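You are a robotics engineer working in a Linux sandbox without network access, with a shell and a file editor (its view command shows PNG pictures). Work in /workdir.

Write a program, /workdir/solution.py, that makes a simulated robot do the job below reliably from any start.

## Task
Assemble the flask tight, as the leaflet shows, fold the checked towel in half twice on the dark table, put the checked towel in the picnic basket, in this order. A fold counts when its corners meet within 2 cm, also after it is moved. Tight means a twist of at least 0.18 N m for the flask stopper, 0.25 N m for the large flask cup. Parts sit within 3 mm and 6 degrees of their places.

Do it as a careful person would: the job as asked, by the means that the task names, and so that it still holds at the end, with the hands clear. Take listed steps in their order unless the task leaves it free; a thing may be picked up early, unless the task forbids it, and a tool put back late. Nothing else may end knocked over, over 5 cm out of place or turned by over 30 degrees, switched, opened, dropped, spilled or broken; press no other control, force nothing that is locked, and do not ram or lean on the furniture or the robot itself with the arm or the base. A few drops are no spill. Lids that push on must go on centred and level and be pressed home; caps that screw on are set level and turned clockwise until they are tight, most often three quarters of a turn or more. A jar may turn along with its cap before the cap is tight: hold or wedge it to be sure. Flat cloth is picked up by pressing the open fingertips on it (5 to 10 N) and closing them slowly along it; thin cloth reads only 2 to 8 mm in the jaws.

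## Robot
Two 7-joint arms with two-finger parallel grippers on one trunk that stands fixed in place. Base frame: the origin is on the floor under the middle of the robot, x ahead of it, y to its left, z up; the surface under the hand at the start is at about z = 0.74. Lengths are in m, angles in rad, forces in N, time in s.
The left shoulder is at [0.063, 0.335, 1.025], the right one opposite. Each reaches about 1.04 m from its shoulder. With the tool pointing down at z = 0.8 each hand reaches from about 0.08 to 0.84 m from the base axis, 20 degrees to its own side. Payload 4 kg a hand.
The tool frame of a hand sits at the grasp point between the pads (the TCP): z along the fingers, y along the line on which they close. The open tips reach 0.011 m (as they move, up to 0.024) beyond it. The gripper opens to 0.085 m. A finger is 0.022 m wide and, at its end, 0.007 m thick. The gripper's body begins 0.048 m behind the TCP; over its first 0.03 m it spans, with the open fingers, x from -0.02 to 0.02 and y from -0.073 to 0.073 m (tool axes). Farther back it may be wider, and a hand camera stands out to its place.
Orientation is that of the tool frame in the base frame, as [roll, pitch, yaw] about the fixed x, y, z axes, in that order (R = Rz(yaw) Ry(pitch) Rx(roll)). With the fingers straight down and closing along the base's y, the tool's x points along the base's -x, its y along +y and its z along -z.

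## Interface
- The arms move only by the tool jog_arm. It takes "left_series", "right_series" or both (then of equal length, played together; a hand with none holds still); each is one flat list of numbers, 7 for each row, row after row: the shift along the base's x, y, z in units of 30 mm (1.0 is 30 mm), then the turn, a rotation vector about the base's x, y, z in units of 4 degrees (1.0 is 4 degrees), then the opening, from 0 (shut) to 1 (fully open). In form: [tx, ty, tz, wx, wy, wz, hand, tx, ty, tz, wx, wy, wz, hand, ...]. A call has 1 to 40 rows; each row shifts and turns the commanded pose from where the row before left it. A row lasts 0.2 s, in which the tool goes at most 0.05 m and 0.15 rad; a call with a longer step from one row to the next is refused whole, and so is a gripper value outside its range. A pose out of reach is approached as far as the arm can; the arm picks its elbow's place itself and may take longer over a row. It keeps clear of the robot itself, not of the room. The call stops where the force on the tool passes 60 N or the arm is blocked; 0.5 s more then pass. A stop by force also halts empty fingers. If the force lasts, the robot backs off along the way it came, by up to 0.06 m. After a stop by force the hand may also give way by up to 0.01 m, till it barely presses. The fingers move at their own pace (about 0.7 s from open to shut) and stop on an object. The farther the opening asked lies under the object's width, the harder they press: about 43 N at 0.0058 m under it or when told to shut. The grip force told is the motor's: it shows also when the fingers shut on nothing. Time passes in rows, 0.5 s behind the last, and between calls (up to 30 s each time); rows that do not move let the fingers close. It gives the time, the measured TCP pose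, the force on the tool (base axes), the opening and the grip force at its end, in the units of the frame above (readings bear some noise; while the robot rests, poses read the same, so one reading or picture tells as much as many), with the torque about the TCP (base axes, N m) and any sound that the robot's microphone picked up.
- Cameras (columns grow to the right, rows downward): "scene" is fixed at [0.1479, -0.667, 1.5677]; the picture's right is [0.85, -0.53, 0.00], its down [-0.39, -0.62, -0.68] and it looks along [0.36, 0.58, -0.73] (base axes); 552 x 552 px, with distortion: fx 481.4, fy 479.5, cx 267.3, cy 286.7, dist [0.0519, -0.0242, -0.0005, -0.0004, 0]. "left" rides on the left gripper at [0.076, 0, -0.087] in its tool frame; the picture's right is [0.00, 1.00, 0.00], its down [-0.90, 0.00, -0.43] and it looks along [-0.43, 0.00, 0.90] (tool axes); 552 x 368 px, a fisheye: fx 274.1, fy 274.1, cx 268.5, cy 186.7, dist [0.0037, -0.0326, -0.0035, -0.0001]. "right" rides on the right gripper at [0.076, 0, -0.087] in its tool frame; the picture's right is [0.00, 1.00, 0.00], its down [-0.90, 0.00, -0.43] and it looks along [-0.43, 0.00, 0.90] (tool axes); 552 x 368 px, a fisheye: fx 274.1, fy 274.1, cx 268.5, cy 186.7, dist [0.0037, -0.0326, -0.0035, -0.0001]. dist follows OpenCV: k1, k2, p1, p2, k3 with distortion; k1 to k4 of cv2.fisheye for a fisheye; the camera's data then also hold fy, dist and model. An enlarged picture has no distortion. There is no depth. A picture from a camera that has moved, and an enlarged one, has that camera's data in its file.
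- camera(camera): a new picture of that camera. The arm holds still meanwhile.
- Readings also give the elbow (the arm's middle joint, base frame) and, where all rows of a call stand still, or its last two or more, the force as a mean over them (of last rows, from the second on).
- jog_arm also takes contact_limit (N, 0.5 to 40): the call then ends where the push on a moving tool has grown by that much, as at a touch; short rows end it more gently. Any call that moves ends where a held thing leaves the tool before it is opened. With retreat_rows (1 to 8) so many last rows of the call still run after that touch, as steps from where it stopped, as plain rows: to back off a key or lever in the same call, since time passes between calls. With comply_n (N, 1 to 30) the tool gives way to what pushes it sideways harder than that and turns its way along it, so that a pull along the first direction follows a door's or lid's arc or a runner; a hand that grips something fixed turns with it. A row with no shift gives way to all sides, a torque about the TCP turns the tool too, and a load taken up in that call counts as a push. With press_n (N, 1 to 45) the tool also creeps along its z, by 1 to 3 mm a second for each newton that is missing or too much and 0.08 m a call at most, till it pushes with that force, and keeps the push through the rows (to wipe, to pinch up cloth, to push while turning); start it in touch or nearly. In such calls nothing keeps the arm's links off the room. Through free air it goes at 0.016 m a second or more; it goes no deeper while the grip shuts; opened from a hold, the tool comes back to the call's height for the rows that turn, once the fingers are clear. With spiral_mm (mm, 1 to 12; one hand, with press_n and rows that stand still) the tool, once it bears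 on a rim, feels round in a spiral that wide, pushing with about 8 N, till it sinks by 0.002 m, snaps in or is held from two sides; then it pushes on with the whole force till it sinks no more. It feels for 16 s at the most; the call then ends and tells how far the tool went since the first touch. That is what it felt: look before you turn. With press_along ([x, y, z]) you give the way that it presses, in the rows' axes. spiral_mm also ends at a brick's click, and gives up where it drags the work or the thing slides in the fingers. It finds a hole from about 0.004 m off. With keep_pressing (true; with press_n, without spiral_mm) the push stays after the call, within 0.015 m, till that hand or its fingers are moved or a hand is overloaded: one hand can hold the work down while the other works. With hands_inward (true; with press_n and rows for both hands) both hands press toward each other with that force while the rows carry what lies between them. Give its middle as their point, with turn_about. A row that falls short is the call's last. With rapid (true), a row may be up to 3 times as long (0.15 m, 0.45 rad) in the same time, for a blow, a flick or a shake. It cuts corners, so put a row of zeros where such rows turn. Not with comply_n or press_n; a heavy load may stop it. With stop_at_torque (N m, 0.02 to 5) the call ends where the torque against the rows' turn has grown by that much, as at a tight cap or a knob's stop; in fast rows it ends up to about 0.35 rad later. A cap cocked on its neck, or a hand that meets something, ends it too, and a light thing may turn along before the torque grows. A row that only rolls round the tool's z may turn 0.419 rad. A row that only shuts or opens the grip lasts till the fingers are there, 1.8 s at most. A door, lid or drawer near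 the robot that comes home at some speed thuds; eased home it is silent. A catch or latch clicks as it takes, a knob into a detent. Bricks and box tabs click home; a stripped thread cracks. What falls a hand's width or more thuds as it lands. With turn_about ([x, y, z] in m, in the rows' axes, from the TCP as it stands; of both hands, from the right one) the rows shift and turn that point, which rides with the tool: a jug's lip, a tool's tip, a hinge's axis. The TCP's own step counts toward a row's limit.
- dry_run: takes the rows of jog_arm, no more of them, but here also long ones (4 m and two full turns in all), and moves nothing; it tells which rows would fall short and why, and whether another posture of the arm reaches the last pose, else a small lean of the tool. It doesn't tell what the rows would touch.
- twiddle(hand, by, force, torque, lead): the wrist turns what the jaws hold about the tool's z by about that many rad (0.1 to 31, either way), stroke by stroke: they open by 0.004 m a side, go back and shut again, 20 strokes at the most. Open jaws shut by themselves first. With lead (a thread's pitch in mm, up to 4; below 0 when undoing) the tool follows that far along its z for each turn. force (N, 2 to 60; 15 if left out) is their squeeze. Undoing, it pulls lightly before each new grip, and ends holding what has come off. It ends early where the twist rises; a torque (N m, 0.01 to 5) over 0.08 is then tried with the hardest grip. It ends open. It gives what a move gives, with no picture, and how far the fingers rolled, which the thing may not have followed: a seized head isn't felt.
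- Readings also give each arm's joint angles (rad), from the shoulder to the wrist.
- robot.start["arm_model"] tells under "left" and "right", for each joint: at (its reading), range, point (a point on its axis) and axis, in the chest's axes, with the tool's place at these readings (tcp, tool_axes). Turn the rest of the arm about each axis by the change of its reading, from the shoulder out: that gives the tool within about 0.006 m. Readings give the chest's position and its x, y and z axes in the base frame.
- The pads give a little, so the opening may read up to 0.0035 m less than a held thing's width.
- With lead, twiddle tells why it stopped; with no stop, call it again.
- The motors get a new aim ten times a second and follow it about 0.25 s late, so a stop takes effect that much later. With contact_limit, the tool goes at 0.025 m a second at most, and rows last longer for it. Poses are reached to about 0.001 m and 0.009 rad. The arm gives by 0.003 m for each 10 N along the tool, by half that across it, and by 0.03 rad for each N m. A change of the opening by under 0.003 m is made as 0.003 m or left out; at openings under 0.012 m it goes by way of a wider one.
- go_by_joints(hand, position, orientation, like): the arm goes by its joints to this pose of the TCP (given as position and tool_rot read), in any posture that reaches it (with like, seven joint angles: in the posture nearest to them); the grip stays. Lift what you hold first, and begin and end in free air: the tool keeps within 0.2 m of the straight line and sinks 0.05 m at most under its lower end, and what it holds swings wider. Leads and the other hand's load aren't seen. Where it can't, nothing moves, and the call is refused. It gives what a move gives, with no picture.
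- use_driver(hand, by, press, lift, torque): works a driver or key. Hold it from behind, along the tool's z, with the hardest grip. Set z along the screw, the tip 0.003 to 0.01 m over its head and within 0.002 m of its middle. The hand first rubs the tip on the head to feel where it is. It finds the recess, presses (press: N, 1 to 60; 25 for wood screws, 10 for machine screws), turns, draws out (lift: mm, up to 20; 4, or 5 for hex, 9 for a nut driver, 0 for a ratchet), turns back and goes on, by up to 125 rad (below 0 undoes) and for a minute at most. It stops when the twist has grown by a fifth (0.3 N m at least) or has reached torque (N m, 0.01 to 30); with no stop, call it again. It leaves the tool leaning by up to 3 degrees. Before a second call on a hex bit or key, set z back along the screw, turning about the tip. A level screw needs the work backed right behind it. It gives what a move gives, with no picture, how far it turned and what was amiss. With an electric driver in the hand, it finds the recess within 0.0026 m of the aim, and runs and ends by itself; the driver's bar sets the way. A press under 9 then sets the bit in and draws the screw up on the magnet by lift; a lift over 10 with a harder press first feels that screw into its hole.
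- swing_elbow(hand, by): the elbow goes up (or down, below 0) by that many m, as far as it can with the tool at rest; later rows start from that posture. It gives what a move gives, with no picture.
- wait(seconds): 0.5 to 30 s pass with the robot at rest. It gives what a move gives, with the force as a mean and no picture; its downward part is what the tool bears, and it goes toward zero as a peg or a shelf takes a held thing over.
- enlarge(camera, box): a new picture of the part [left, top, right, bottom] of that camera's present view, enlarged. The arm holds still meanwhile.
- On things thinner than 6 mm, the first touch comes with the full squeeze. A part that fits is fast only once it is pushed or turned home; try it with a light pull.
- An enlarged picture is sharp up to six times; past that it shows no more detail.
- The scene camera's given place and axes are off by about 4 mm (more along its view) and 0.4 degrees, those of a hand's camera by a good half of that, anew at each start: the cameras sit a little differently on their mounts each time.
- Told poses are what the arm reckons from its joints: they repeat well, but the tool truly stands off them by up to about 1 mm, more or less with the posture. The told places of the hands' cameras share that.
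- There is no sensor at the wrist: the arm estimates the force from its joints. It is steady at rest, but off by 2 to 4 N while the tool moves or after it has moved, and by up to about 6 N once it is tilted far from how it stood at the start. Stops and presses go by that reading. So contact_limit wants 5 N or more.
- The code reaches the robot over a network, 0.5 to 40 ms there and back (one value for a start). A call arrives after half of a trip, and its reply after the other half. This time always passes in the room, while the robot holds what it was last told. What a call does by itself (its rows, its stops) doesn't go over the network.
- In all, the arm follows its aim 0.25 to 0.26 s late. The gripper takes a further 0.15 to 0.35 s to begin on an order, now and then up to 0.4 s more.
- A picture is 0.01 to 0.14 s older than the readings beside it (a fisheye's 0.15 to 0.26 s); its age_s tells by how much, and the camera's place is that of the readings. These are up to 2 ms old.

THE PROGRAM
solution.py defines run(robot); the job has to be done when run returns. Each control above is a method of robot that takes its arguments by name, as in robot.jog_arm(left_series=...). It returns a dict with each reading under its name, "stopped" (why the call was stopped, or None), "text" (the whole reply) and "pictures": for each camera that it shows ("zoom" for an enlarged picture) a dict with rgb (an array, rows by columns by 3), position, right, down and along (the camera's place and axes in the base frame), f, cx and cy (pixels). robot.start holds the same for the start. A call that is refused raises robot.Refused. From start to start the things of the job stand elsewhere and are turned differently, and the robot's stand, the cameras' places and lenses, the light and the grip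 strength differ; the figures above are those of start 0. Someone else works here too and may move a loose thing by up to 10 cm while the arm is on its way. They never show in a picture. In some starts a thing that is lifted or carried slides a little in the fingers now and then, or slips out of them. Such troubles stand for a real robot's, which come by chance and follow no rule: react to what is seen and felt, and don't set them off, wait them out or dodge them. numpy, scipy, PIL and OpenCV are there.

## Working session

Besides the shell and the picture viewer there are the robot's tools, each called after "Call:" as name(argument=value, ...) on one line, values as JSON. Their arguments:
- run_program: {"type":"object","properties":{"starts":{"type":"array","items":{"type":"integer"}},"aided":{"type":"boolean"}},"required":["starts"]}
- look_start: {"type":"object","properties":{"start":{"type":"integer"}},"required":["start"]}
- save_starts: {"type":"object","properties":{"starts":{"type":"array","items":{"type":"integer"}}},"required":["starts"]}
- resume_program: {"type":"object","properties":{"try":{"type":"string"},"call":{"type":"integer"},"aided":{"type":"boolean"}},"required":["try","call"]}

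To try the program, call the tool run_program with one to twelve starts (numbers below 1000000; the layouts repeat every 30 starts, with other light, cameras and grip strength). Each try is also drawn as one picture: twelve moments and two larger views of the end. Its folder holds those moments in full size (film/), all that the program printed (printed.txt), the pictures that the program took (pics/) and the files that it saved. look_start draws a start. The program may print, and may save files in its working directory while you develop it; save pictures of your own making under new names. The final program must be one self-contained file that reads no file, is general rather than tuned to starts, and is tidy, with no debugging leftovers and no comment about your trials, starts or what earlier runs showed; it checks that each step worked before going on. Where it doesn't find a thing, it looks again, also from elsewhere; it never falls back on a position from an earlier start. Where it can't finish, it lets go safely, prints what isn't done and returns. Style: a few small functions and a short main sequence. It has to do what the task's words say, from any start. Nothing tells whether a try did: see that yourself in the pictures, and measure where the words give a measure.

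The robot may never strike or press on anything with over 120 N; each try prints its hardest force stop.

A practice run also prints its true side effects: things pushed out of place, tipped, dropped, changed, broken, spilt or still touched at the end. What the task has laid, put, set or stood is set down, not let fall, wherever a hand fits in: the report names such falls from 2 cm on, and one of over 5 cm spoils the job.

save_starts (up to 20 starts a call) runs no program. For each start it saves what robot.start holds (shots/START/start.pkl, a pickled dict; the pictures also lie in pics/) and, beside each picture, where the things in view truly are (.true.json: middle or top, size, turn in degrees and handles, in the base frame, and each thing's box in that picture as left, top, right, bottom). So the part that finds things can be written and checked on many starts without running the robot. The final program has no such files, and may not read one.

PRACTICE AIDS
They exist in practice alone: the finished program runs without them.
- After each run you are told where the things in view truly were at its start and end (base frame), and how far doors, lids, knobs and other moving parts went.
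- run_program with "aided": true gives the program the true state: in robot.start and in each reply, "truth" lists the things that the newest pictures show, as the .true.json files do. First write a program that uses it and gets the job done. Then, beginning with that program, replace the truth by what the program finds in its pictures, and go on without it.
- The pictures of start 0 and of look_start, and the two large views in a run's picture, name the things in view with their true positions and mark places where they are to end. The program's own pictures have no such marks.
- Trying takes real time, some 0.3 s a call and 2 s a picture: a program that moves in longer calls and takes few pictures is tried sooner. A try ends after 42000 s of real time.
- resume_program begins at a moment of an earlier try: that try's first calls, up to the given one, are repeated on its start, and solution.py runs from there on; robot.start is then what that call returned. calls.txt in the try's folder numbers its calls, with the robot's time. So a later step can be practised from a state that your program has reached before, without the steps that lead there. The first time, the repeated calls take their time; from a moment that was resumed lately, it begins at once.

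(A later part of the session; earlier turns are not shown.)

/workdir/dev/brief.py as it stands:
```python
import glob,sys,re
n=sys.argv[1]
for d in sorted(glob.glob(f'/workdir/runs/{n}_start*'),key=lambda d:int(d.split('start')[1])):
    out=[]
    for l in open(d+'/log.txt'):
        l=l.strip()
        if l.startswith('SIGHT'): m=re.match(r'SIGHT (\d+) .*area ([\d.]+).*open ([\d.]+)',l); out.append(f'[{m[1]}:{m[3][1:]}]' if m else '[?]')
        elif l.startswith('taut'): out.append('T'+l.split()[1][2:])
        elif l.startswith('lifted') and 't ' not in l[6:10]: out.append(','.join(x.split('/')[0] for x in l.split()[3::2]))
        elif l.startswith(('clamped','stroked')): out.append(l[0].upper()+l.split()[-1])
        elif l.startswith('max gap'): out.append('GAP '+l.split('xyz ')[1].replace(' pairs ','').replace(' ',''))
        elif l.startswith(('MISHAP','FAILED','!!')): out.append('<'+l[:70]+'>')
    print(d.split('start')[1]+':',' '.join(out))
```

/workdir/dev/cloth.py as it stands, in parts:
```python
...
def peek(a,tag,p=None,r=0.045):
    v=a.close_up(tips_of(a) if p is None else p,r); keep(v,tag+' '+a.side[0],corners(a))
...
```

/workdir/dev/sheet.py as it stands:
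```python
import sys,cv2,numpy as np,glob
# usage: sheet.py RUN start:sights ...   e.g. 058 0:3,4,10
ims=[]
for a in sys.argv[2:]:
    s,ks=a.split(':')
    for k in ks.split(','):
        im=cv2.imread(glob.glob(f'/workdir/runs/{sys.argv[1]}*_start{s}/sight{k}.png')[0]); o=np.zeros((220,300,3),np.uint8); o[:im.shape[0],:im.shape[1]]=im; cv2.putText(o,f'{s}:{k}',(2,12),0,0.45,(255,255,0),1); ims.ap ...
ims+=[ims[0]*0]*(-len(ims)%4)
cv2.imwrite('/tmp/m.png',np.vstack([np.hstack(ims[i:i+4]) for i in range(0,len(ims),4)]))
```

Call:
run_program(starts=[40,41,42,43,44,45,46,47,48,49,50,53], aided=true)

```text
start 40: the program ran to its end; ended at 852 s after 396 calls; force stops 0; side effects: none; picture: runs/069_start40/film.png
truly, at the start (base frame, m): tea flask middle [0.381, 0.576, 0.821], turned -138.0 degrees; cork sleeve middle [0.571, 0.578, 0.77], turned -44.0 degrees; grip band middle [0.655, 0.423, 0.749], turned 121.0 degrees; shoulder ring middle [0.45, 0.469, 0.745], turned -96.0 degrees; leaf infuser middle [0.7, 0.544, 0.765], turned -175.0 degrees; stopper seal middle [0.468, 0.6, 0.746], turned 11.0 degrees; small flask cup middle [0.573, 0.494, 0.764], turned 87.0 degrees; flask stopper middle [0.57, 0.21, 0.751], turned 7.0 degrees; large flask cup middle [0.375, 0.381, 0.771], turned 101.0 degrees; checked towel middle [0.473, 0.101, 0.763], its own corners [[0.474, 0.151, 0.741], [0.536, 0.076, 0.778], [0.483, 0.091, 0.795], [0.385, 0.195, 0.741]], 24% lying open; dark table top [0.58, 0.61, 0.74], turned -90.0 degrees; picnic basket top [0.609, -0.241, 0.745], turned -87.0 degrees; flask leaflet middle [0.704, 0.102, 0.883], turned -92.0 degrees
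truly, at the end (base frame, m): tea flask middle [0.381, 0.576, 0.821], turned -138.0 degrees; cork sleeve middle [0.571, 0.578, 0.77], turned -44.0 degrees; grip band middle [0.79, 0.55, 0.749], turned 172.0 degrees; shoulder ring middle [0.791, 0.62, 0.745], turned -62.0 degrees; leaf infuser middle [0.7, 0.544, 0.765], turned -175.0 degrees; stopper seal middle [0.468, 0.6, 0.746], turned 11.0 degrees; small flask cup middle [0.791, 0.691, 0.764], turned 113.0 degrees; flask stopper middle [0.73, 0.661, 0.752], turned 42.0 degrees; large flask cup middle [0.789, 0.481, 0.771], turned 41.0 degrees; checked towel middle [0.538, 0.144, 0.747], its own corners [[0.542, 0.145, 0.752], [0.372, 0.285, 0.741], [0.554, 0.347, 0.746], [0.519, -0.064, 0.741]], 46% lying open; dark table top [0.58, 0.61, 0.74], turned -90.0 degrees; picnic basket top [0.609, -0.241, 0.745], turned -87.0 degrees; flask leaflet middle [0.704, 0.102, 0.883], turned -92.0 degrees; picnic basket middle [0.609, -0.241, 0.767], turned -87.0 degrees; red airlock middle [0.63, 0.743, 0.778], turned -90.0 degrees
the fingers did not get the towel; trying again

start 41: the program ran to its end; ended at 912 s after 437 calls; force stops 0; side effects: none; picture: runs/069_start41/film.png
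truly, at the start (base frame, m): tea flask middle [0.366, 0.185, 0.821], turned 81.0 degrees; cork sleeve middle [0.52, 0.201, 0.77], turned -58.0 degrees; grip band middle [0.614, 0.002, 0.749], turned -47.0 degrees; shoulder ring middle [0.716, 0.263, 0.745], turned 36.0 degrees; leaf infuser middle [0.615, 0.16, 0.765], turned 133.0 degrees; stopper seal middle [0.502, 0.098, 0.746], turned -23.0 degrees; small flask cup middle [0.544, 0.468, 0.764], turned 153.0 degrees; flask stopper middle [0.607, 0.259, 0.751], turned 106.0 degrees; large flask cup middle [0.687, 0.415, 0.771], turned 130.0 degrees; checked towel middle [0.517, -0.142, 0.761], its own corners [[0.517, -0.114, 0.741], [0.616, -0.177, 0.772], [0.525, -0.165, 0.801], [0.464, -0.027, 0.741]], 25% lying open; dark table top [0.58, 0.41, 0.74], turned -90.0 degrees; picnic basket top [0.552, -0.463, 0.745], turned -95.0 degrees; flask leaflet middle [0.768, -0.107, 0.883], turned -90.0 degrees; red airlock middle [0.63, 0.543, 0.778], turned -90.0 degrees
truly, at the end (base frame, m): tea flask middle [0.791, 0.49, 0.821], turned 106.0 degrees; cork sleeve middle [0.791, 0.35, 0.77], turned -41.0 degrees; grip band middle [0.7, 0.491, 0.749], turned 56.0 degrees; shoulder ring middle [0.716, 0.263, 0.745], turned 36.0 degrees; leaf infuser middle [0.791, 0.281, 0.765], turned 81.0 degrees; stopper seal middle [0.791, 0.212, 0.746], turned -65.0 degrees; small flask cup middle [0.544, 0.468, 0.764], turned 153.0 degrees; flask stopper middle [0.791, 0.421, 0.752], turned -116.0 degrees; large flask cup middle [0.687, 0.415, 0.771], turned 130.0 degrees; checked towel middle [0.53, 0.021, 0.742], its own corners [[0.389, 0.191, 0.749], [0.371, -0.181, 0.747], [0.638, -0.198, 0.747], [0.645, 0.174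, 0.752]], 84% lying open; dark table top [0.58, 0.41, 0.74], turned -90.0 degrees; picnic basket top [0.552, -0.463, 0.745], turned -95.0 degrees; flask leaflet middle [0.768, -0.107, 0.883], turned -90.0 degrees; picnic basket middle [0.552, -0.463, 0.767], turned -95.0 degrees; red airlock middle [0.63, 0.543, 0.778], turned -90.0 degrees; blue airlock middle [0.63, 0.605, 0.778], turned -90.0 degrees

start 42: the program ran to its end; ended at 714 s after 352 calls; force stops 0; side effects: none; picture: runs/069_start42/film.png
truly, at the start (base frame, m): tea flask middle [0.564, 0.301, 0.821], turned 52.0 degrees; cork sleeve middle [0.536, 0.502, 0.77], turned 9.0 degrees; grip band middle [0.666, 0.397, 0.749], turned -152.0 degrees; shoulder ring middle [0.424, 0.451, 0.745], turned -61.0 degrees; leaf infuser middle [0.556, 0.219, 0.765], turned 48.0 degrees; stopper seal middle [0.455, 0.242, 0.746], turned 55.0 degrees; small flask cup middle [0.383, 0.142, 0.764], turned -137.0 degrees; flask stopper middle [0.516, 0.382, 0.751], turned -104.0 degrees; large flask cup middle [0.477, 0.112, 0.771], turned -2.0 degrees; checked towel middle [0.414, -0.094, 0.763], its own corners [[0.407, -0.053, 0.741], [0.509, -0.171, 0.785], [0.422, -0.101, 0.806], [0.326, 0.011, 0.741]], 25% lying open; dark table top [0.53, 0.46, 0.74], turned -90.0 degrees; picnic basket top [0.495, -0.382, 0.745], turned -83.0 degrees; red airlock middle [0.58, 0.593, 0.778], turned -90.0 degrees; blue airlock middle [0.58, 0.655, 0.778], turned -90.0 degrees; airlock bell middle [0.46, 0.65, 0.755], turned -90.0 degrees; yellow vented lid middle [0.365, 0.64, 0.75], turned -90.0 degrees
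truly, at the end (base frame, m): tea flask middle [0.74, 0.542, 0.821], turned 120.0 degrees; cork sleeve middle [0.536, 0.502, 0.77], turned 9.0 degrees; grip band middle [0.666, 0.397, 0.749], turned -152.0 degrees; shoulder ring middle [0.424, 0.451, 0.745], turned -61.0 degrees; leaf infuser middle [0.74, 0.331, 0.765], turned -47.0 degrees; stopper seal middle [0.74, 0.4, 0.746], turned -150.0 degrees; small flask cup middle [0.679, 0.51, 0.764], turned -42.0 degrees; flask stopper middle [0.74, 0.471, 0.752], turned -61.0 degrees; large flask cup middle [0.74, 0.26, 0.771], turned -53.0 degrees; checked towel middle [0.467, -0.39, 0.755], its own corners [[0.575, -0.3, 0.749], [0.388, -0.416, 0.763], [0.567, -0.301, 0.746], [0.568, -0.312, 0.746]], 24% lying open; dark table top [0.53, 0.46, 0.74], turned -90.0 degrees; picnic basket top [0.495, -0.382, 0.745], turned -83.0 degrees; picnic basket middle [0.495, -0.382, 0.767], turned -83.0 degrees; red airlock middle [0.58, 0.593, 0.778], turned -90.0 degrees; airlock bell middle [0.46, 0.65, 0.755], turned -90.0 degrees; yellow vented lid middle [0.365, 0.64, 0.75], turned -90.0 degrees

start 43: the program ran to its end; ended at 422 s after 230 calls; force stops 0; side effects: none; picture: runs/069_start43/film.png
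truly, at the start (base frame, m): tea flask middle [0.696, 0.4, 0.821], turned -51.0 degrees; cork sleeve middle [0.457, 0.668, 0.77], turned 179.0 degrees; grip band middle [0.588, 0.185, 0.749], turned -87.0 degrees; shoulder ring middle [0.521, 0.494, 0.745], turned -107.0 degrees; leaf infuser middle [0.504, 0.412, 0.765], turned -176.0 degrees; stopper seal middle [0.426, 0.482, 0.746], turned -109.0 degrees; small flask cup middle [0.596, 0.276, 0.764], turned 167.0 degrees; flask stopper middle [0.417, 0.289, 0.751], turned -150.0 degrees; large flask cup middle [0.656, 0.536, 0.771], turned 46.0 degrees; checked towel middle [0.59, 0.006, 0.762], its own corners [[0.622, 0.047, 0.741], [0.637, -0.063, 0.777], [0.595, -0.035, 0.794], [0.53, 0.065, 0.741]], 27% lying open; dark table top [0.63, 0.56, 0.74], turned -90.0 degrees; picnic basket top [0.658, -0.281, 0.745], turned -84.0 degrees
truly, at the end (base frame, m): tea flask middle [0.844, 0.642, 0.821], turned -42.0 degrees; cork sleeve middle [0.457, 0.668, 0.77], turned 179.0 degrees; grip band middle [0.84, 0.36, 0.749], turned -130.0 degrees; shoulder ring middle [0.495, 0.589, 0.745], turned -107.0 degrees; leaf infuser middle [0.84, 0.5, 0.765], turned 175.0 degrees; stopper seal middle [0.84, 0.57, 0.746], turned -32.0 degrees; small flask cup middle [0.781, 0.61, 0.764], turned -141.0 degrees; flask stopper middle [0.84, 0.43, 0.752], turned -151.0 degrees; large flask cup middle [0.656, 0.536, 0.771], turned 46.0 degrees; checked towel middle [0.645, -0.278, 0.75], its own corners [[0.749, -0.207, 0.75], [0.743, -0.211, 0.746], [0.733, -0.202, 0.746], [0.746, -0.197, 0.748]], 25% lying open; dark table top [0.63, 0.56, 0.74], turned -90.0 degrees; picnic basket top [0.658, -0.281, 0.745], turned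 -84.0 degrees; yellow vented lid middle [0.465, 0.74, 0.75], turned -90.0 degrees

start 44: the program ran to its end; ended at 449 s after 234 calls; force stops 0; side effects: none; picture: runs/069_start44/film.png
truly, at the start (base frame, m): tea flask middle [0.593, 0.175, 0.821], turned -14.0 degrees; cork sleeve middle [0.474, 0.526, 0.77], turned -84.0 degrees; grip band middle [0.498, 0.15, 0.749], turned -60.0 degrees; shoulder ring middle [0.421, 0.246, 0.745], turned -30.0 degrees; leaf infuser middle [0.582, 0.416, 0.765], turned 172.0 degrees; stopper seal middle [0.395, 0.48, 0.746], turned 55.0 degrees; small flask cup middle [0.667, 0.425, 0.764], turned -128.0 degrees; flask stopper middle [0.615, 0.553, 0.751], turned -94.0 degrees; large flask cup middle [0.526, 0.335, 0.771], turned -72.0 degrees; checked towel middle [0.529, -0.058, 0.763], its own corners [[0.532, -0.036, 0.741], [0.606, -0.103, 0.781], [0.504, -0.086, 0.81], [0.49, 0.063, 0.741]], 26% lying open; dark table top [0.58, 0.51, 0.74], turned -90.0 degrees; picnic basket top [0.499, -0.373, 0.745], turned -88.0 degrees; flask leaflet middle [0.766, -0.007, 0.883], turned -90.0 degrees; picnic basket middle [0.499, -0.373, 0.767], turned -88.0 degrees
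truly, at the end (base frame, m): tea flask middle [0.789, 0.591, 0.821], turned 4.0 degrees; cork sleeve middle [0.474, 0.526, 0.77], turned -84.0 degrees; grip band middle [0.79, 0.38, 0.749], turned 35.0 degrees; shoulder ring middle [0.791, 0.449, 0.745], turned 64.0 degrees; leaf infuser middle [0.582, 0.416, 0.765], turned 172.0 degrees; stopper seal middle [0.395, 0.48, 0.746], turned 55.0 degrees; small flask cup middle [0.667, 0.425, 0.764], turned -128.0 degrees; flask stopper middle [0.615, 0.553, 0.751], turned -94.0 degrees; large flask cup middle [0.79, 0.52, 0.771], turned 18.0 degrees; checked towel middle [0.489, -0.378, 0.751], its own corners [[0.593, -0.305, 0.748], [0.567, -0.3, 0.746], [0.566, -0.296, 0.746], [0.569, -0.323, 0.746]], 24% lying open; dark table top [0.58, 0.51, 0.74], turned -90.0 degrees; picnic basket top [0.499, -0.373, 0.745], turned -88.0 degrees; picnic basket middle [0.499, -0.373, 0.767], turned -88.0 degrees; yellow vented lid middle [0.415, 0.69, 0.75], turned -90.0 degrees; red airlock middle [0.63, 0.643, 0.778], turned -90.0 degrees; airlock bell middle [0.51, 0.7, 0.755], turned -90.0 degrees

start 45: the program ran to its end; ended at 835 s after 404 calls; force stops 1, the hardest at 60 N; side effects: none; picture: runs/069_start45/film.png
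truly, at the start (base frame, m): tea flask middle [0.64, 0.106, 0.821], turned 16.0 degrees; cork sleeve middle [0.655, 0.365, 0.77], turned -96.0 degrees; grip band middle [0.434, 0.069, 0.749], turned -135.0 degrees; shoulder ring middle [0.658, 0.235, 0.745], turned 38.0 degrees; leaf infuser middle [0.757, 0.337, 0.765], turned -141.0 degrees; stopper seal middle [0.429, 0.299, 0.746], turned 125.0 degrees; small flask cup middle [0.819, 0.179, 0.764], turned -174.0 degrees; flask stopper middle [0.399, 0.197, 0.751], turned -72.0 degrees; large flask cup middle [0.548, 0.032, 0.771], turned 21.0 degrees; checked towel middle [0.505, -0.215, 0.765], its own corners [[0.504, -0.18, 0.741], [0.584, -0.319, 0.76], [0.504, -0.223, 0.79], [0.46, -0.096, 0.741]], 25% lying open; dark table top [0.63, 0.36, 0.74], turned -90.0 degrees; picnic basket top [0.575, -0.497, 0.745], turned -91.0 degrees; yellow vented lid middle [0.465, 0.54, 0.75], turned -90.0 degrees; red vented lid middle [0.465, 0.615, 0.75], turned -90.0 degrees; blue vented lid middle [0.465, 0.69, 0.75], turned -90.0 degrees
truly, at the end (base frame, m): tea flask middle [0.84, 0.44, 0.821], turned 34.0 degrees; cork sleeve middle [0.84, 0.371, 0.77], turned -36.0 degrees; grip band middle [0.79, 0.25, 0.749], turned -110.0 degrees; shoulder ring middle [0.761, 0.443, 0.745], turned 107.0 degrees; leaf infuser middle [0.757, 0.337, 0.765], turned -141.0 degrees; stopper seal middle [0.84, 0.301, 0.746], turned 168.0 degrees; small flask cup middle [0.819, 0.179, 0.764], turned -174.0 degrees; flask stopper middle [0.841, 0.11, 0.752], turned -149.0 degrees; large flask cup middle [0.7, 0.411, 0.771], turned 115.0 degrees; checked towel middle [0.548, -0.493, 0.756], its own corners [[0.671, -0.445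, 0.75], [0.654, -0.437, 0.746], [0.451, -0.476, 0.752], [0.675, -0.433, 0.746]], 26% lying open; dark table top [0.63, 0.36, 0.74], turned -90.0 degrees; picnic basket top [0.575, -0.497, 0.745], turned -91.0 degrees; yellow vented lid middle [0.465, 0.54, 0.75], turned -90.0 degrees; red vented lid middle [0.465, 0.615, 0.75], turned -90.0 degrees; airlock bell middle [0.56, 0.55, 0.755], turned -90.0 degrees; picnic basket middle [0.575, -0.497, 0.767], turned -91.0 degrees
the towel did not follow both hands; trying again

start 46: the program ran to its end; ended at 537 s after 269 calls; force stops 0; side effects: none; picture: runs/069_start46/film.png
truly, at the start (base frame, m): tea flask middle [0.568, 0.369, 0.821], turned -153.0 degrees; cork sleeve middle [0.55, 0.044, 0.77], turned 85.0 degrees; grip band middle [0.439, 0.459, 0.749], turned -89.0 degrees; shoulder ring middle [0.398, 0.36, 0.745], turned -64.0 degrees; leaf infuser middle [0.496, 0.267, 0.765], turned -171.0 degrees; stopper seal middle [0.671, 0.3, 0.746], turned 101.0 degrees; small flask cup middle [0.46, 0.058, 0.764], turned 155.0 degrees; flask stopper middle [0.37, 0.17, 0.751], turned 26.0 degrees; large flask cup middle [0.468, 0.173, 0.771], turned 143.0 degrees; checked towel middle [0.447, -0.24, 0.762], its own corners [[0.447, -0.212, 0.741], [0.523, -0.366, 0.741], [0.454, -0.258, 0.809], [0.38, -0.13, 0.741]], 27% lying open; dark table top [0.53, 0.36, 0.74], turned -90.0 degrees; picnic basket top [0.44, -0.484, 0.745], turned -92.0 degrees; red airlock middle [0.58, 0.493, 0.778], turned -90.0 degrees; flask leaflet middle [0.714, -0.165, 0.883], turned -90.0 degrees; blue airlock middle [0.58, 0.555, 0.778], turned -90.0 degrees; airlock bell middle [0.46,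 0.55, 0.755], turned -90.0 degrees
truly, at the end (base frame, m): tea flask middle [0.679, 0.417, 0.821], turned -120.0 degrees; cork sleeve middle [0.671, 0.23, 0.77], turned 111.0 degrees; grip band middle [0.439, 0.459, 0.749], turned -89.0 degrees; shoulder ring middle [0.739, 0.37, 0.745], turned -46.0 degrees; leaf infuser middle [0.74, 0.3, 0.765], turned 34.0 degrees; stopper seal middle [0.671, 0.3, 0.746], turned 101.0 degrees; small flask cup middle [0.74, 0.091, 0.764], turned 122.0 degrees; flask stopper middle [0.741, 0.159, 0.752], turned -77.0 degrees; large flask cup middle [0.74, 0.231, 0.771], turned 14.0 degrees; checked towel middle [0.413, -0.483, 0.759], its own corners [[0.532, -0.419, 0.746], [0.524, -0.424, 0.746], [0.416, -0.424, 0.746], [0.53, -0.417, 0.747]], 20% lying open; dark table top [0.53, 0.36, 0.74], turned -90.0 degrees; picnic basket top [0.44, -0.497, 0.745], turned -95.0 degrees; picnic basket middle [0.44, -0.497, 0.767], turned -95.0 degrees; airlock bell middle [0.46, 0.55, 0.755], turned -90.0 degrees; red airlock middle [0.58, 0.493, 0.778], turned -90.0 degrees; yellow vented lid middle [0.365, 0.54, 0.75], turned -90.0 degrees
the fingers did not get the towel; trying again

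start 47: the program ran to its end; ended at 475 s after 240 calls; force stops 0; side effects: none; picture: runs/069_start47/film.png
truly, at the start (base frame, m): tea flask middle [0.514, -0.006, 0.821], turned -78.0 degrees; cork sleeve middle [0.386, 0.451, 0.77], turned 150.0 degrees; grip band middle [0.595, 0.31, 0.749], turned -57.0 degrees; shoulder ring middle [0.531, 0.112, 0.745], turned 73.0 degrees; leaf infuser middle [0.687, 0.191, 0.765], turned -102.0 degrees; stopper seal middle [0.313, 0.267, 0.746], turned 115.0 degrees; small flask cup middle [0.537, 0.222, 0.764], turned 0.0 degrees; flask stopper middle [0.399, 0.183, 0.751], turned -17.0 degrees; large flask cup middle [0.458, 0.346, 0.771], turned 149.0 degrees; checked towel middle [0.487, -0.207, 0.764], its own corners [[0.494, -0.179, 0.741], [0.558, -0.321, 0.745], [0.483, -0.218, 0.814], [0.444, -0.081, 0.741]], 26% lying open; dark table top [0.53, 0.36, 0.74], turned -90.0 degrees; picnic basket top [0.441, -0.488, 0.745], turned -86.0 degrees; flask leaflet middle [0.713, -0.164, 0.883], turned -89.0 degrees
truly, at the end (base frame, m): tea flask middle [0.739, 0.3, 0.821], turned 161.0 degrees; cork sleeve middle [0.386, 0.451, 0.77], turned 150.0 degrees; grip band middle [0.74, 0.369, 0.749], turned 81.0 degrees; shoulder ring middle [0.68, 0.26, 0.745], turned 82.0 degrees; leaf infuser middle [0.687, 0.191, 0.765], turned -102.0 degrees; stopper seal middle [0.671, 0.42, 0.746], turned -167.0 degrees; small flask cup middle [0.738, 0.14, 0.764], turned -155.0 degrees; flask stopper middle [0.669, 0.351, 0.752], turned 154.0 degrees; large flask cup middle [0.737, 0.441, 0.771], turned -146.0 degrees; checked towel middle [0.432, -0.486, 0.75], its own corners [[0.526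, -0.414, 0.748], [0.513, -0.433, 0.751], [0.524, -0.412, 0.746], [0.536, -0.417, 0.748]], 25% lying open; dark table top [0.53, 0.36, 0.74], turned -90.0 degrees; picnic basket top [0.441, -0.488, 0.745], turned -86.0 degrees; picnic basket middle [0.441, -0.488, 0.767], turned -86.0 degrees; airlock bell middle [0.46, 0.55, 0.755], turned -90.0 degrees; red airlock middle [0.58, 0.493, 0.778], turned -90.0 degrees; yellow vented lid middle [0.365, 0.54, 0.75], turned -90.0 degrees

start 48: the program ran to its end; ended at 831 s after 411 calls; force stops 0; side effects: none; picture: runs/069_start48/film.png
truly, at the start (base frame, m): tea flask middle [0.555, 0.114, 0.821], turned 180.0 degrees; cork sleeve middle [0.698, 0.335, 0.77], turned -180.0 degrees; grip band middle [0.491, 0.338, 0.749], turned 86.0 degrees; shoulder ring middle [0.68, 0.235, 0.745], turned 165.0 degrees; leaf infuser middle [0.579, 0.235, 0.765], turned -169.0 degrees; stopper seal middle [0.416, 0.083, 0.746], turned -172.0 degrees; small flask cup middle [0.405, 0.301, 0.764], turned -164.0 degrees; flask stopper middle [0.673, 0.085, 0.751], turned -81.0 degrees; large flask cup middle [0.444, 0.015, 0.771], turned -79.0 degrees; checked towel middle [0.521, -0.234, 0.761], its own corners [[0.55, -0.176, 0.741], [0.569, -0.349, 0.755], [0.521, -0.259, 0.781], [0.485, -0.125, 0.741]], 24% lying open; dark table top [0.58, 0.31, 0.74], turned -90.0 degrees; picnic basket top [0.543, -0.528, 0.745], turned -80.0 degrees; flask leaflet middle [0.743, -0.175, 0.883], turned -91.0 degrees; picnic basket middle [0.543, -0.528, 0.767], turned -80.0 degrees
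truly, at the end (base frame, m): tea flask middle [0.791, 0.39, 0.821], turned -155.0 degrees; cork sleeve middle [0.79, 0.24, 0.77], turned 145.0 degrees; grip band middle [0.79, 0.31, 0.749], turned 26.0 degrees; shoulder ring middle [0.79, 0.17, 0.745], turned -136.0 degrees; leaf infuser middle [0.72, 0.39, 0.765], turned -118.0 degrees; stopper seal middle [0.72, 0.25, 0.746], turned -164.0 degrees; small flask cup middle [0.789, 0.1, 0.764], turned -173.0 degrees; flask stopper middle [0.721, 0.321, 0.752], turned 55.0 degrees; large flask cup middle [0.72, 0.18, 0.771], turned -36.0 degrees; checked towel middle [0.51, -0.536, 0.755], its own corners [[0.46, -0.609, 0.746], [0.617, -0.446, 0.748], [0.612, -0.446, 0.746], [0.594, -0.466, 0.746]], 25% lying open; dark table top [0.58, 0.31, 0.74], turned -90.0 degrees; picnic basket top [0.543, -0.528, 0.745], turned -80.0 degrees; yellow vented lid middle [0.415, 0.49, 0.75], turned -90.0 degrees; airlock bell middle [0.51, 0.5, 0.755], turned -90.0 degrees; red vented lid middle [0.415, 0.565, 0.75], turned -90.0 degrees; airlock bell middle [0.51, 0.57, 0.755], turned -90.0 degrees

start 49: the program ran to its end; ended at 484 s after 237 calls; force stops 0; side effects: none; picture: runs/069_start49/film.png
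truly, at the start (base frame, m): tea flask middle [0.487, 0.413, 0.821], turned 30.0 degrees; cork sleeve middle [0.514, 0.315, 0.77], turned 24.0 degrees; grip band middle [0.643, 0.377, 0.749], turned -122.0 degrees; shoulder ring middle [0.668, 0.251, 0.745], turned -30.0 degrees; leaf infuser middle [0.31, 0.01, 0.765], turned 172.0 degrees; stopper seal middle [0.508, 0.104, 0.746], turned 13.0 degrees; small flask cup middle [0.532, 0.03, 0.764], turned 139.0 degrees; flask stopper middle [0.343, 0.18, 0.751], turned -2.0 degrees; large flask cup middle [0.477, 0.2, 0.771], turned 90.0 degrees; checked towel middle [0.45, -0.216, 0.763], its own corners [[0.463, -0.171, 0.741], [0.532, -0.266, 0.775], [0.451, -0.222, 0.798], [0.401, -0.108, 0.741]], 24% lying open; dark table top [0.53, 0.36, 0.74], turned -90.0 degrees; picnic basket top [0.537, -0.42, 0.745], turned -86.0 degrees; flask leaflet middle [0.662, -0.059, 0.883], turned -90.0 degrees; red airlock middle [0.58, 0.493, 0.778], turned -90.0 degrees; blue airlock middle [0.58, 0.555, 0.778], turned -90.0 degrees; airlock bell middle [0.46, 0.55, 0.755], turned -90.0 degrees
truly, at the end (base frame, m): tea flask middle [0.487, 0.413, 0.821], turned 30.0 degrees; cork sleeve middle [0.738, 0.371, 0.77], turned -148.0 degrees; grip band middle [0.74, 0.442, 0.749], turned -61.0 degrees; shoulder ring middle [0.755, 0.282, 0.745], turned -54.0 degrees; leaf infuser middle [0.592, 0.244, 0.756], turned -144.0 degrees; stopper seal middle [0.735, 0.216, 0.746], turned -166.0 degrees; small flask cup middle [0.68, 0.411, 0.764], turned -88.0 degrees; flask stopper middle [0.571, 0.118, 0.751], turned 14.0 degrees; large flask cup middle [0.745, 0.286, 0.775], turned 151.0 degrees; checked towel middle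 [0.46, -0.348, 0.765], its own corners [[0.595, -0.411, 0.746], [0.349, -0.217, 0.742], [0.352, -0.2, 0.741], [0.548, -0.439, 0.746]], 29% lying open; dark table top [0.53, 0.36, 0.74], turned -90.0 degrees; picnic basket top [0.535, -0.42, 0.745], turned -86.0 degrees; airlock bell middle [0.46, 0.55, 0.755], turned -90.0 degrees; red airlock middle [0.58, 0.493, 0.778], turned -90.0 degrees; yellow vented lid middle [0.365, 0.54, 0.75], turned -90.0 degrees; blue airlock middle [0.58, 0.555, 0.778], turned -90.0 degrees

start 50: the program ran to its end; ended at 706 s after 349 calls; force stops 0; side effects: none; picture: runs/069_start50/film.png
truly, at the start (base frame, m): tea flask middle [0.619, 0.173, 0.821], turned -26.0 degrees; cork sleeve middle [0.658, 0.443, 0.77], turned 177.0 degrees; grip band middle [0.439, 0.304, 0.749], turned 82.0 degrees; shoulder ring middle [0.457, 0.167, 0.745], turned 24.0 degrees; leaf infuser middle [0.513, 0.253, 0.765], turned -25.0 degrees; stopper seal middle [0.379, 0.19, 0.746], turned 152.0 degrees; small flask cup middle [0.476, 0.503, 0.764], turned 160.0 degrees; flask stopper middle [0.354, 0.108, 0.751], turned -80.0 degrees; large flask cup middle [0.562, 0.396, 0.771], turned 62.0 degrees; checked towel middle [0.477, -0.181, 0.762], its own corners [[0.482, -0.14, 0.741], [0.557, -0.296, 0.741], [0.488, -0.208, 0.808], [0.414, -0.083, 0.741]], 26% lying open; dark table top [0.58, 0.41, 0.74], turned -90.0 degrees; picnic basket top [0.505, -0.447, 0.745], turned -92.0 degrees; red airlock middle [0.63, 0.543, 0.778], turned -90.0 degrees; yellow vented lid middle [0.415, 0.59, 0.75], turned -90.0 degrees; airlock bell middle [0.51, 0.6, 0.755], turned -90.0 degrees; blue airlock middle [0.63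, 0.605, 0.778], turned -90.0 degrees
truly, at the end (base frame, m): tea flask middle [0.792, 0.489, 0.821], turned -9.0 degrees; cork sleeve middle [0.655, 0.441, 0.77], turned 177.0 degrees; grip band middle [0.79, 0.35, 0.749], turned 151.0 degrees; shoulder ring middle [0.79, 0.21, 0.745], turned -19.0 degrees; leaf infuser middle [0.79, 0.28, 0.765], turned -119.0 degrees; stopper seal middle [0.727, 0.455, 0.746], turned -109.0 degrees; small flask cup middle [0.476, 0.503, 0.764], turned 160.0 degrees; flask stopper middle [0.72, 0.38, 0.752], turned -46.0 degrees; large flask cup middle [0.79, 0.419, 0.771], turned 133.0 degrees; checked towel middle [0.489, -0.445, 0.75], its own corners [[0.598, -0.378, 0.748], [0.591, -0.396, 0.746], [0.586, -0.378, 0.751], [0.594, -0.377, 0.754]], 26% lying open; dark table top [0.58, 0.41, 0.74], turned -90.0 degrees; picnic basket top [0.505, -0.447, 0.745], turned -92.0 degrees; picnic basket middle [0.505, -0.447, 0.767], turned -92.0 degrees; yellow vented lid middle [0.415, 0.59, 0.75], turned -90.0 degrees; airlock bell middle [0.51, 0.6, 0.755], turned -90.0 degrees; red airlock middle [0.63, 0.543, 0.778], turned -90.0 degrees
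the fingers did not get the towel; trying again

start 53: the program ran to its end; ended at 449 s after 222 calls; force stops 0; side effects: none; picture: runs/069_start53/film.png
truly, at the start (base frame, m): tea flask middle [0.601, 0.144, 0.821], turned 12.0 degrees; cork sleeve middle [0.454, 0.291, 0.77], turned -29.0 degrees; grip band middle [0.459, 0.135, 0.749], turned -148.0 degrees; shoulder ring middle [0.36, 0.185, 0.745], turned 98.0 degrees; leaf infuser middle [0.431, 0.435, 0.765], turned 73.0 degrees; stopper seal middle [0.362, 0.446, 0.746], turned 16.0 degrees; small flask cup middle [0.605, 0.366, 0.764], turned 135.0 degrees; flask stopper middle [0.738, 0.328, 0.751], turned 163.0 degrees; large flask cup middle [0.62, 0.28, 0.771], turned 12.0 degrees; checked towel middle [0.541, -0.173, 0.764], its own corners [[0.557, -0.109, 0.741], [0.618, -0.279, 0.745], [0.536, -0.188, 0.806], [0.493, -0.07, 0.741]], 24% lying open; dark table top [0.58, 0.41, 0.74], turned -90.0 degrees; picnic basket top [0.607, -0.452, 0.745], turned -89.0 degrees; flask leaflet middle [0.743, -0.07, 0.883], turned -88.0 degrees
truly, at the end (base frame, m): tea flask middle [0.791, 0.49, 0.821], turned 29.0 degrees; cork sleeve middle [0.791, 0.281, 0.77], turned -20.0 degrees; grip band middle [0.72, 0.42, 0.749], turned 108.0 degrees; shoulder ring middle [0.788, 0.208, 0.745], turned 92.0 degrees; leaf infuser middle [0.431, 0.435, 0.765], turned 73.0 degrees; stopper seal middle [0.362, 0.446, 0.746], turned 16.0 degrees; small flask cup middle [0.79, 0.421, 0.764], turned -131.0 degrees; flask stopper middle [0.738, 0.328, 0.751], turned 163.0 degrees; large flask cup middle [0.721, 0.491, 0.771], turned 81.0 degrees; checked towel middle [0.598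, -0.45, 0.75], its own corners [[0.701, -0.374, 0.746], [0.7, -0.382, 0.746], [0.685, -0.367, 0.746], [0.697, -0.374, 0.749]], 25% lying open; dark table top [0.58, 0.41, 0.74], turned -90.0 degrees; picnic basket top [0.607, -0.452, 0.745], turned -89.0 degrees; yellow vented lid middle [0.415, 0.59, 0.75], turned -90.0 degrees; airlock bell middle [0.51, 0.6, 0.755], turned -90.0 degrees; red airlock middle [0.63, 0.543, 0.778], turned -90.0 degrees; picnic basket middle [0.607, -0.452, 0.767], turned -89.0 degrees
```

```bash
cd /workdir; python3 dev/brief.py 069 | sed -E 's/<!![^>]*>/!/g; s/<MISHAP [^>]*>/M/g; s/ S[0-9.]+\/[01]\b/s/g' | cut -c1-900
```

```text
40: [0:.24] 1.9,3.3 T383 [1:.44] ! 0.0,2.2 ! 0.0 0.0 0.0 M [2:.42] 3.3,3.0 T294 [3:.38] 1.9,2.2 T253 [4:.62] 4.8,2.2 T236 [5:.59] 2.2,2.2 T253 [6:.69] 1.9,1.9 T438 [7:.54] 3.0,2.2 T251 [8:.7] 1.9,3.3 T258 [9:.68] 2.2,2.2 T259 [10:.73] 3.3,3.0 T265 [11:.7] 4.8,2.2 T270 [12:.71] 3.0,3.0 T441 [13:.47] 3.3,4.4 T202 [14:.6] 3.7,3.0 T466 [15:.43] 3.0,1.9 T372 <FAILED the towel would not lie flat>
41: [0:.25] 2.5,3.6 T209 [1:.32] 3.6,10.4 T231 [2:.31] 2.1,10.8 T391 [3:.55] 2.5,2.5 T309 [4:.77]ssssss [5:.81] 9.1,2.5 T376 [6:.9] S86.4/2 S85.7/2ssss [7:.9] 5.5,2.5 T375 [8:.91] S86.1/3sssss [9:.93] 4.0,2.9 T368 [10:.89]ssssss [11:.89] 6.5,2.5 T376 [12:.92]sss S85.1/2ss [13:.93] 4.0,2.5 T373 [14:.9]s S85.7/2ssss [15:.9] 5.1,2.5 T373 <FAILED the towel would not lie flat>
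42: [0:.25] 2.4,3.1 T354 [1:.46] 2.4,2.0 T262 [2:.67] 2.4,2.4 T337 [3:.81]s S85.7/2s S86.0/3 S85.7/3s [4:.83] 2.4,3.1 T337 [5:.78]sss S86.0/2ss [6:.82] 2.4,3.7 T393 [7:.92]sss S86.0/2ss [8:.97] 2.4,2.4 [9:.52] GAP 436[4,8,432,434] 3.7 C4.8/36 [10:.26] GAP 16[4,9,14,8] S10.9/32 GAP 207[6,207,207,10] GAP 221[14,213,221,11]
43: [0:.27] 2.4,2.8 T298 [1:.67] ! 4.4,2.4 T405 [2:.88] 2.4,2.4 [3:.5] GAP 437[9,5,435,431] 4.4 C4.8/2 [4:.26] GAP 14[6,10,11,10] S12.8/20 GAP 25[6,18,9,24] ! GAP 17[11,13,8,14]
44: [0:.26] 3.2,2.4 T250 [1:.65] 2.4,2.4 T372 [2:.88] S86.1/2s S85.1/2sss [3:.88] 2.4,2.4 T406 [4:.98] 2.4,2.4 [5:.51] GAP 438[9,6,434,438] 3.2 C3.5/40 [6:.26] GAP 13[10,4,13,8] S10.4/38 GAP 34[23,4,31,30] GAP 30[30,4,27,27]
45: [0:.25] 2.4,0.0 2.4 T479 [1:.56] 2.4,2.4 T203 [2:.76] 5.1,2.4 T176 [3:.72] 2.4,2.4 T252 [4:.76] 11.2,3.1 T264 M [5:.31] 3.1,2.4 T464 [6:.5] 2.4,6.8 T188 [7:.81] ! 2.4,5.1 T264 [8:.73] 2.0,2.0 T268 [9:.82] 0.0,1.7 ! 8.5 T349 [10:.98] 2.4,2.4 [11:.51] GAP 436[6,5,434,433] 4.1 C3.7/25 [12:.26] GAP 13[5,13,9,7] S8.2/9 GAP 217[4,205,17,216] ! GAP 228[13,207,19,228]
46: ! [0:.27] 9.0,0.0 2.6 T505 [1:.56] ! 2.6,0.0 0.0 ! 0.0 0.0 M [2:.57] 3.2,2.6 T363 [3:.87] 2.6,2.6 T398 [4:.9] 2.6,2.6 [5:.5] GAP 438[7,5,436,432] 4.5 C5.1/24 [6:.26] GAP 11[6,11,5,4] S10.9/21 GAP 102[8,96,6,102] GAP 116[3,108,9,114]
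47: [0:.26] 2.6,2.6 T491 [1:.57] 2.6,2.6 T353 [2:.78] 2.6,2.6 T380 [3:.96] 2.6,2.6 [4:.51] GAP 439[5,25,417,434] 3.8 C3.8/26 [5:.26] GAP 26[5,22,26,9] S7.7/12 GAP 31[15,31,20,18] GAP 28[10,24,23,13]
48: [0:.24] 2.8,1.8 T409 [1:.43] 2.4,4.6 T296 [2:.45] 4.9,2.4 T204 [3:.65] 2.8,3.8 T180 [4:.55] 2.4,2.4 T234 [5:.67] 9.5,2.4 T456 [6:.55] 2.4,3.2 T351 [7:.85]s S85.8/2ssss [8:.85] 2.4,2.4 T408 [9:.97] 2.4,2.4 T397 [10:.98] 2.4,2.4 [11:.52] GAP 441[23,5,436,423] 5.6 C3.5/31 [12:.26] GAP 25[25,5,13,24] S8.4/10 GAP 212[189,11,212,25] GAP 226[196,5,226,27]
49: ! ! ! [?] 3.6,10.4 T376 [1:.44] 2.4,4.4 T315 [2:.67] 2.4,2.8 T404 [3:.89] 2.4,2.4 [4:.52] GAP 441[5,9,435,437] 3.2 C3.2/26 [5:.27] GAP 53[4,16,42,50] S12.4/26 GAP 325[52,17,316,310] GAP 322[55,17,313,309]
50: ! [0:.26] 3.5,2.5 T413 [1:.57] 2.5,0.0 ! 0.0 ! 0.0 0.0 M [2:.58] 2.5,2.5 T296 [3:.79]ssssss [4:.8] 2.5,2.5 T384 [5:.98] 2.0,2.5 T406 [6:.91] 2.5,2.5 T387 [7:.98] 2.5,2.5 [8:.51] GAP 441[14,23,422,430] 4.0 C4.0/27 [9:.26] GAP 26[18,22,23,19] S8.8/12 GAP 27[12,27,12,27] GAP 21[7,19,19,9]
53: [0:.24] 3.7,2.3 T405 [1:.56] 4.8,2.3 T295 [2:.76] 2.3,2.8 T399 [3:.88] 2.3,2.3 [4:.51] GAP 437[9,9,437,426] 5.3 C3.7/31 [5:.26] GAP 23[10,23,9,13] S8.5/32 GAP 34[6,34,13,26] GAP 21[5,21,8,14]
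```

```bash
cd /workdir; python3 - <<'EOF'
import cv2,numpy as np
rows=[]
for s in (42,45,46,48,49,44):
    im=cv2.imread(f'runs/069_start{s}/peek.png'); t=[im[300*(k//4):300*(k//4)+300,300*(k%4):300*(k%4)+300] for k in range(im.shape[0]//300*4)]
    r=np.hstack([cv2.resize(t[k],(260,260),interpolation=cv2.INTER_AREA) for k in (2,3,4,5,6)]); cv2.putText(r,str(s),(200,250),0,0.7,(0,255,255),2); rows.append(r)
cv2.imwrite('/tmp/m.png',np.vstack(rows))
EOF
```

```text
(no output)
```

View /tmp/m.png

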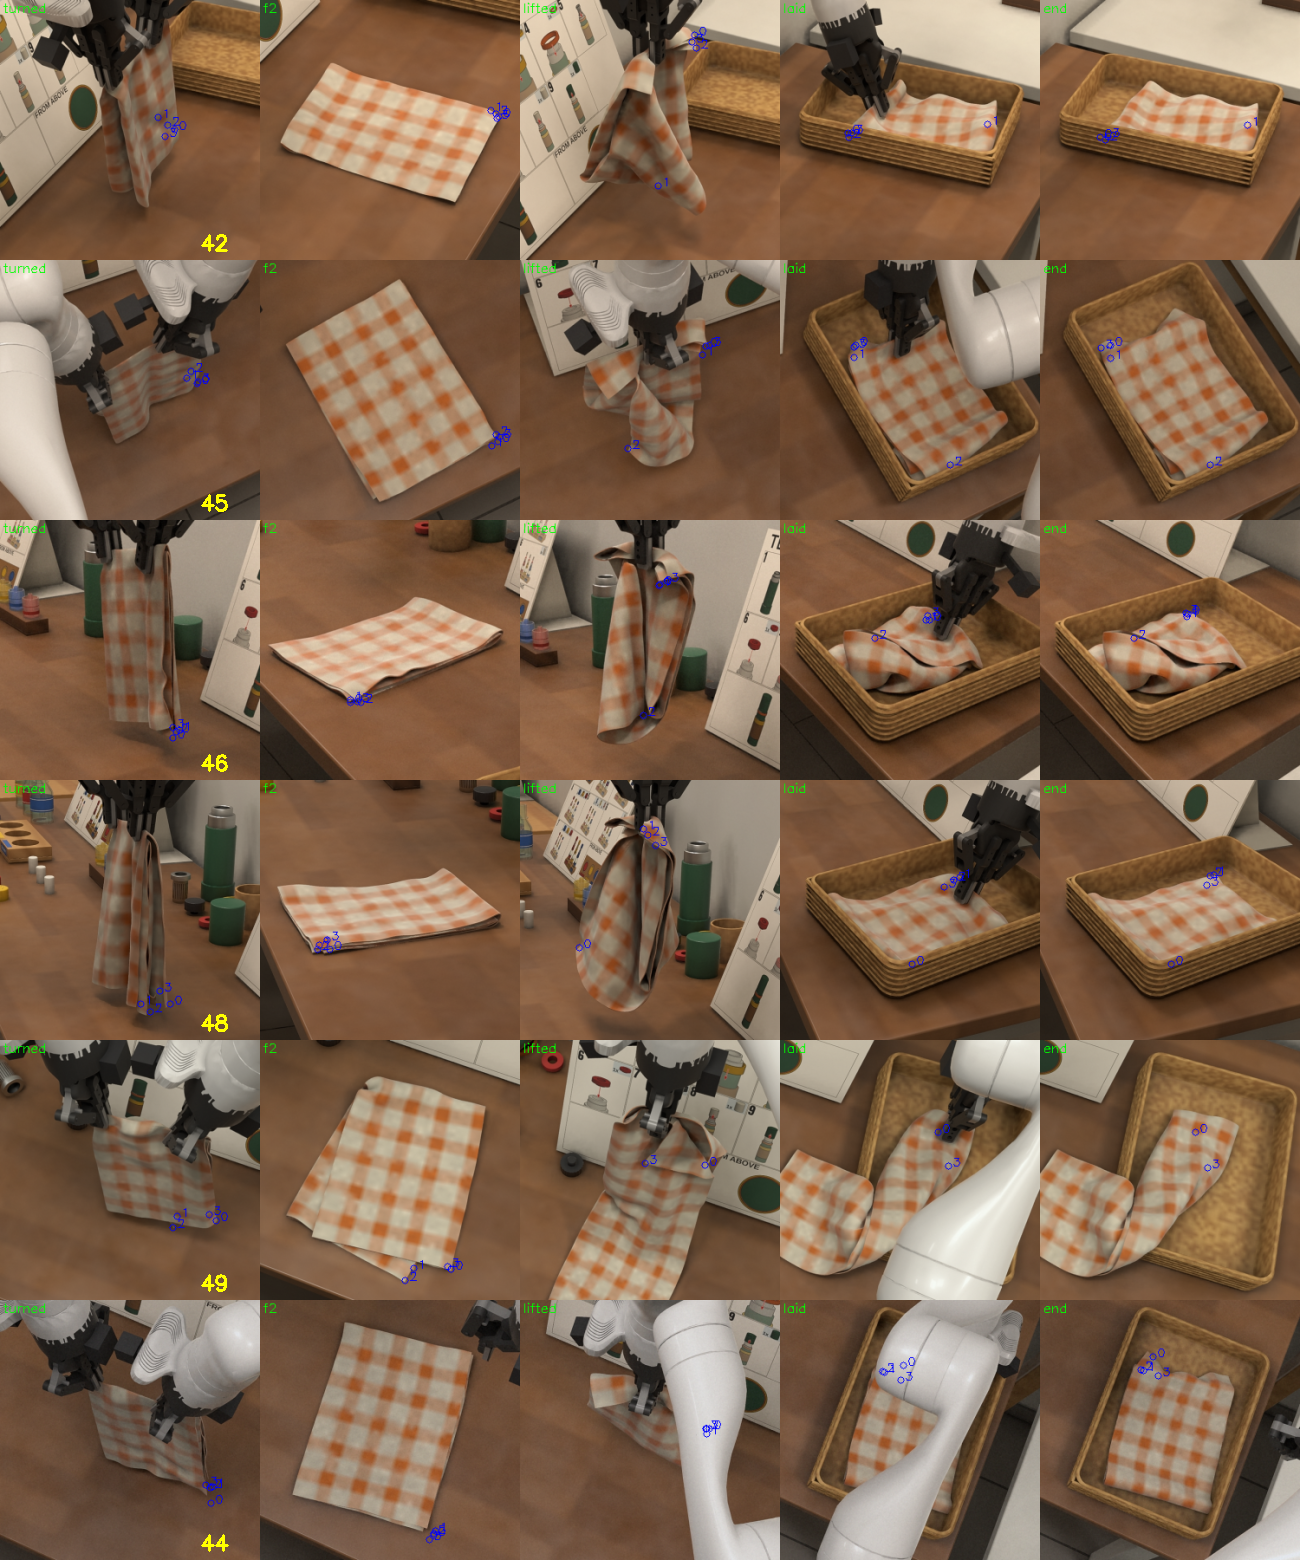

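```bash
cd /workdir; python3 dev/sheet.py 069 40:4,5,6,8,9,10,11,12 41:4,5,6,7,8,9 42:3,4,5,6,7,8 47:3,4 48:10,11 50:7,8 49:3,4
```

```text
(no output)
```

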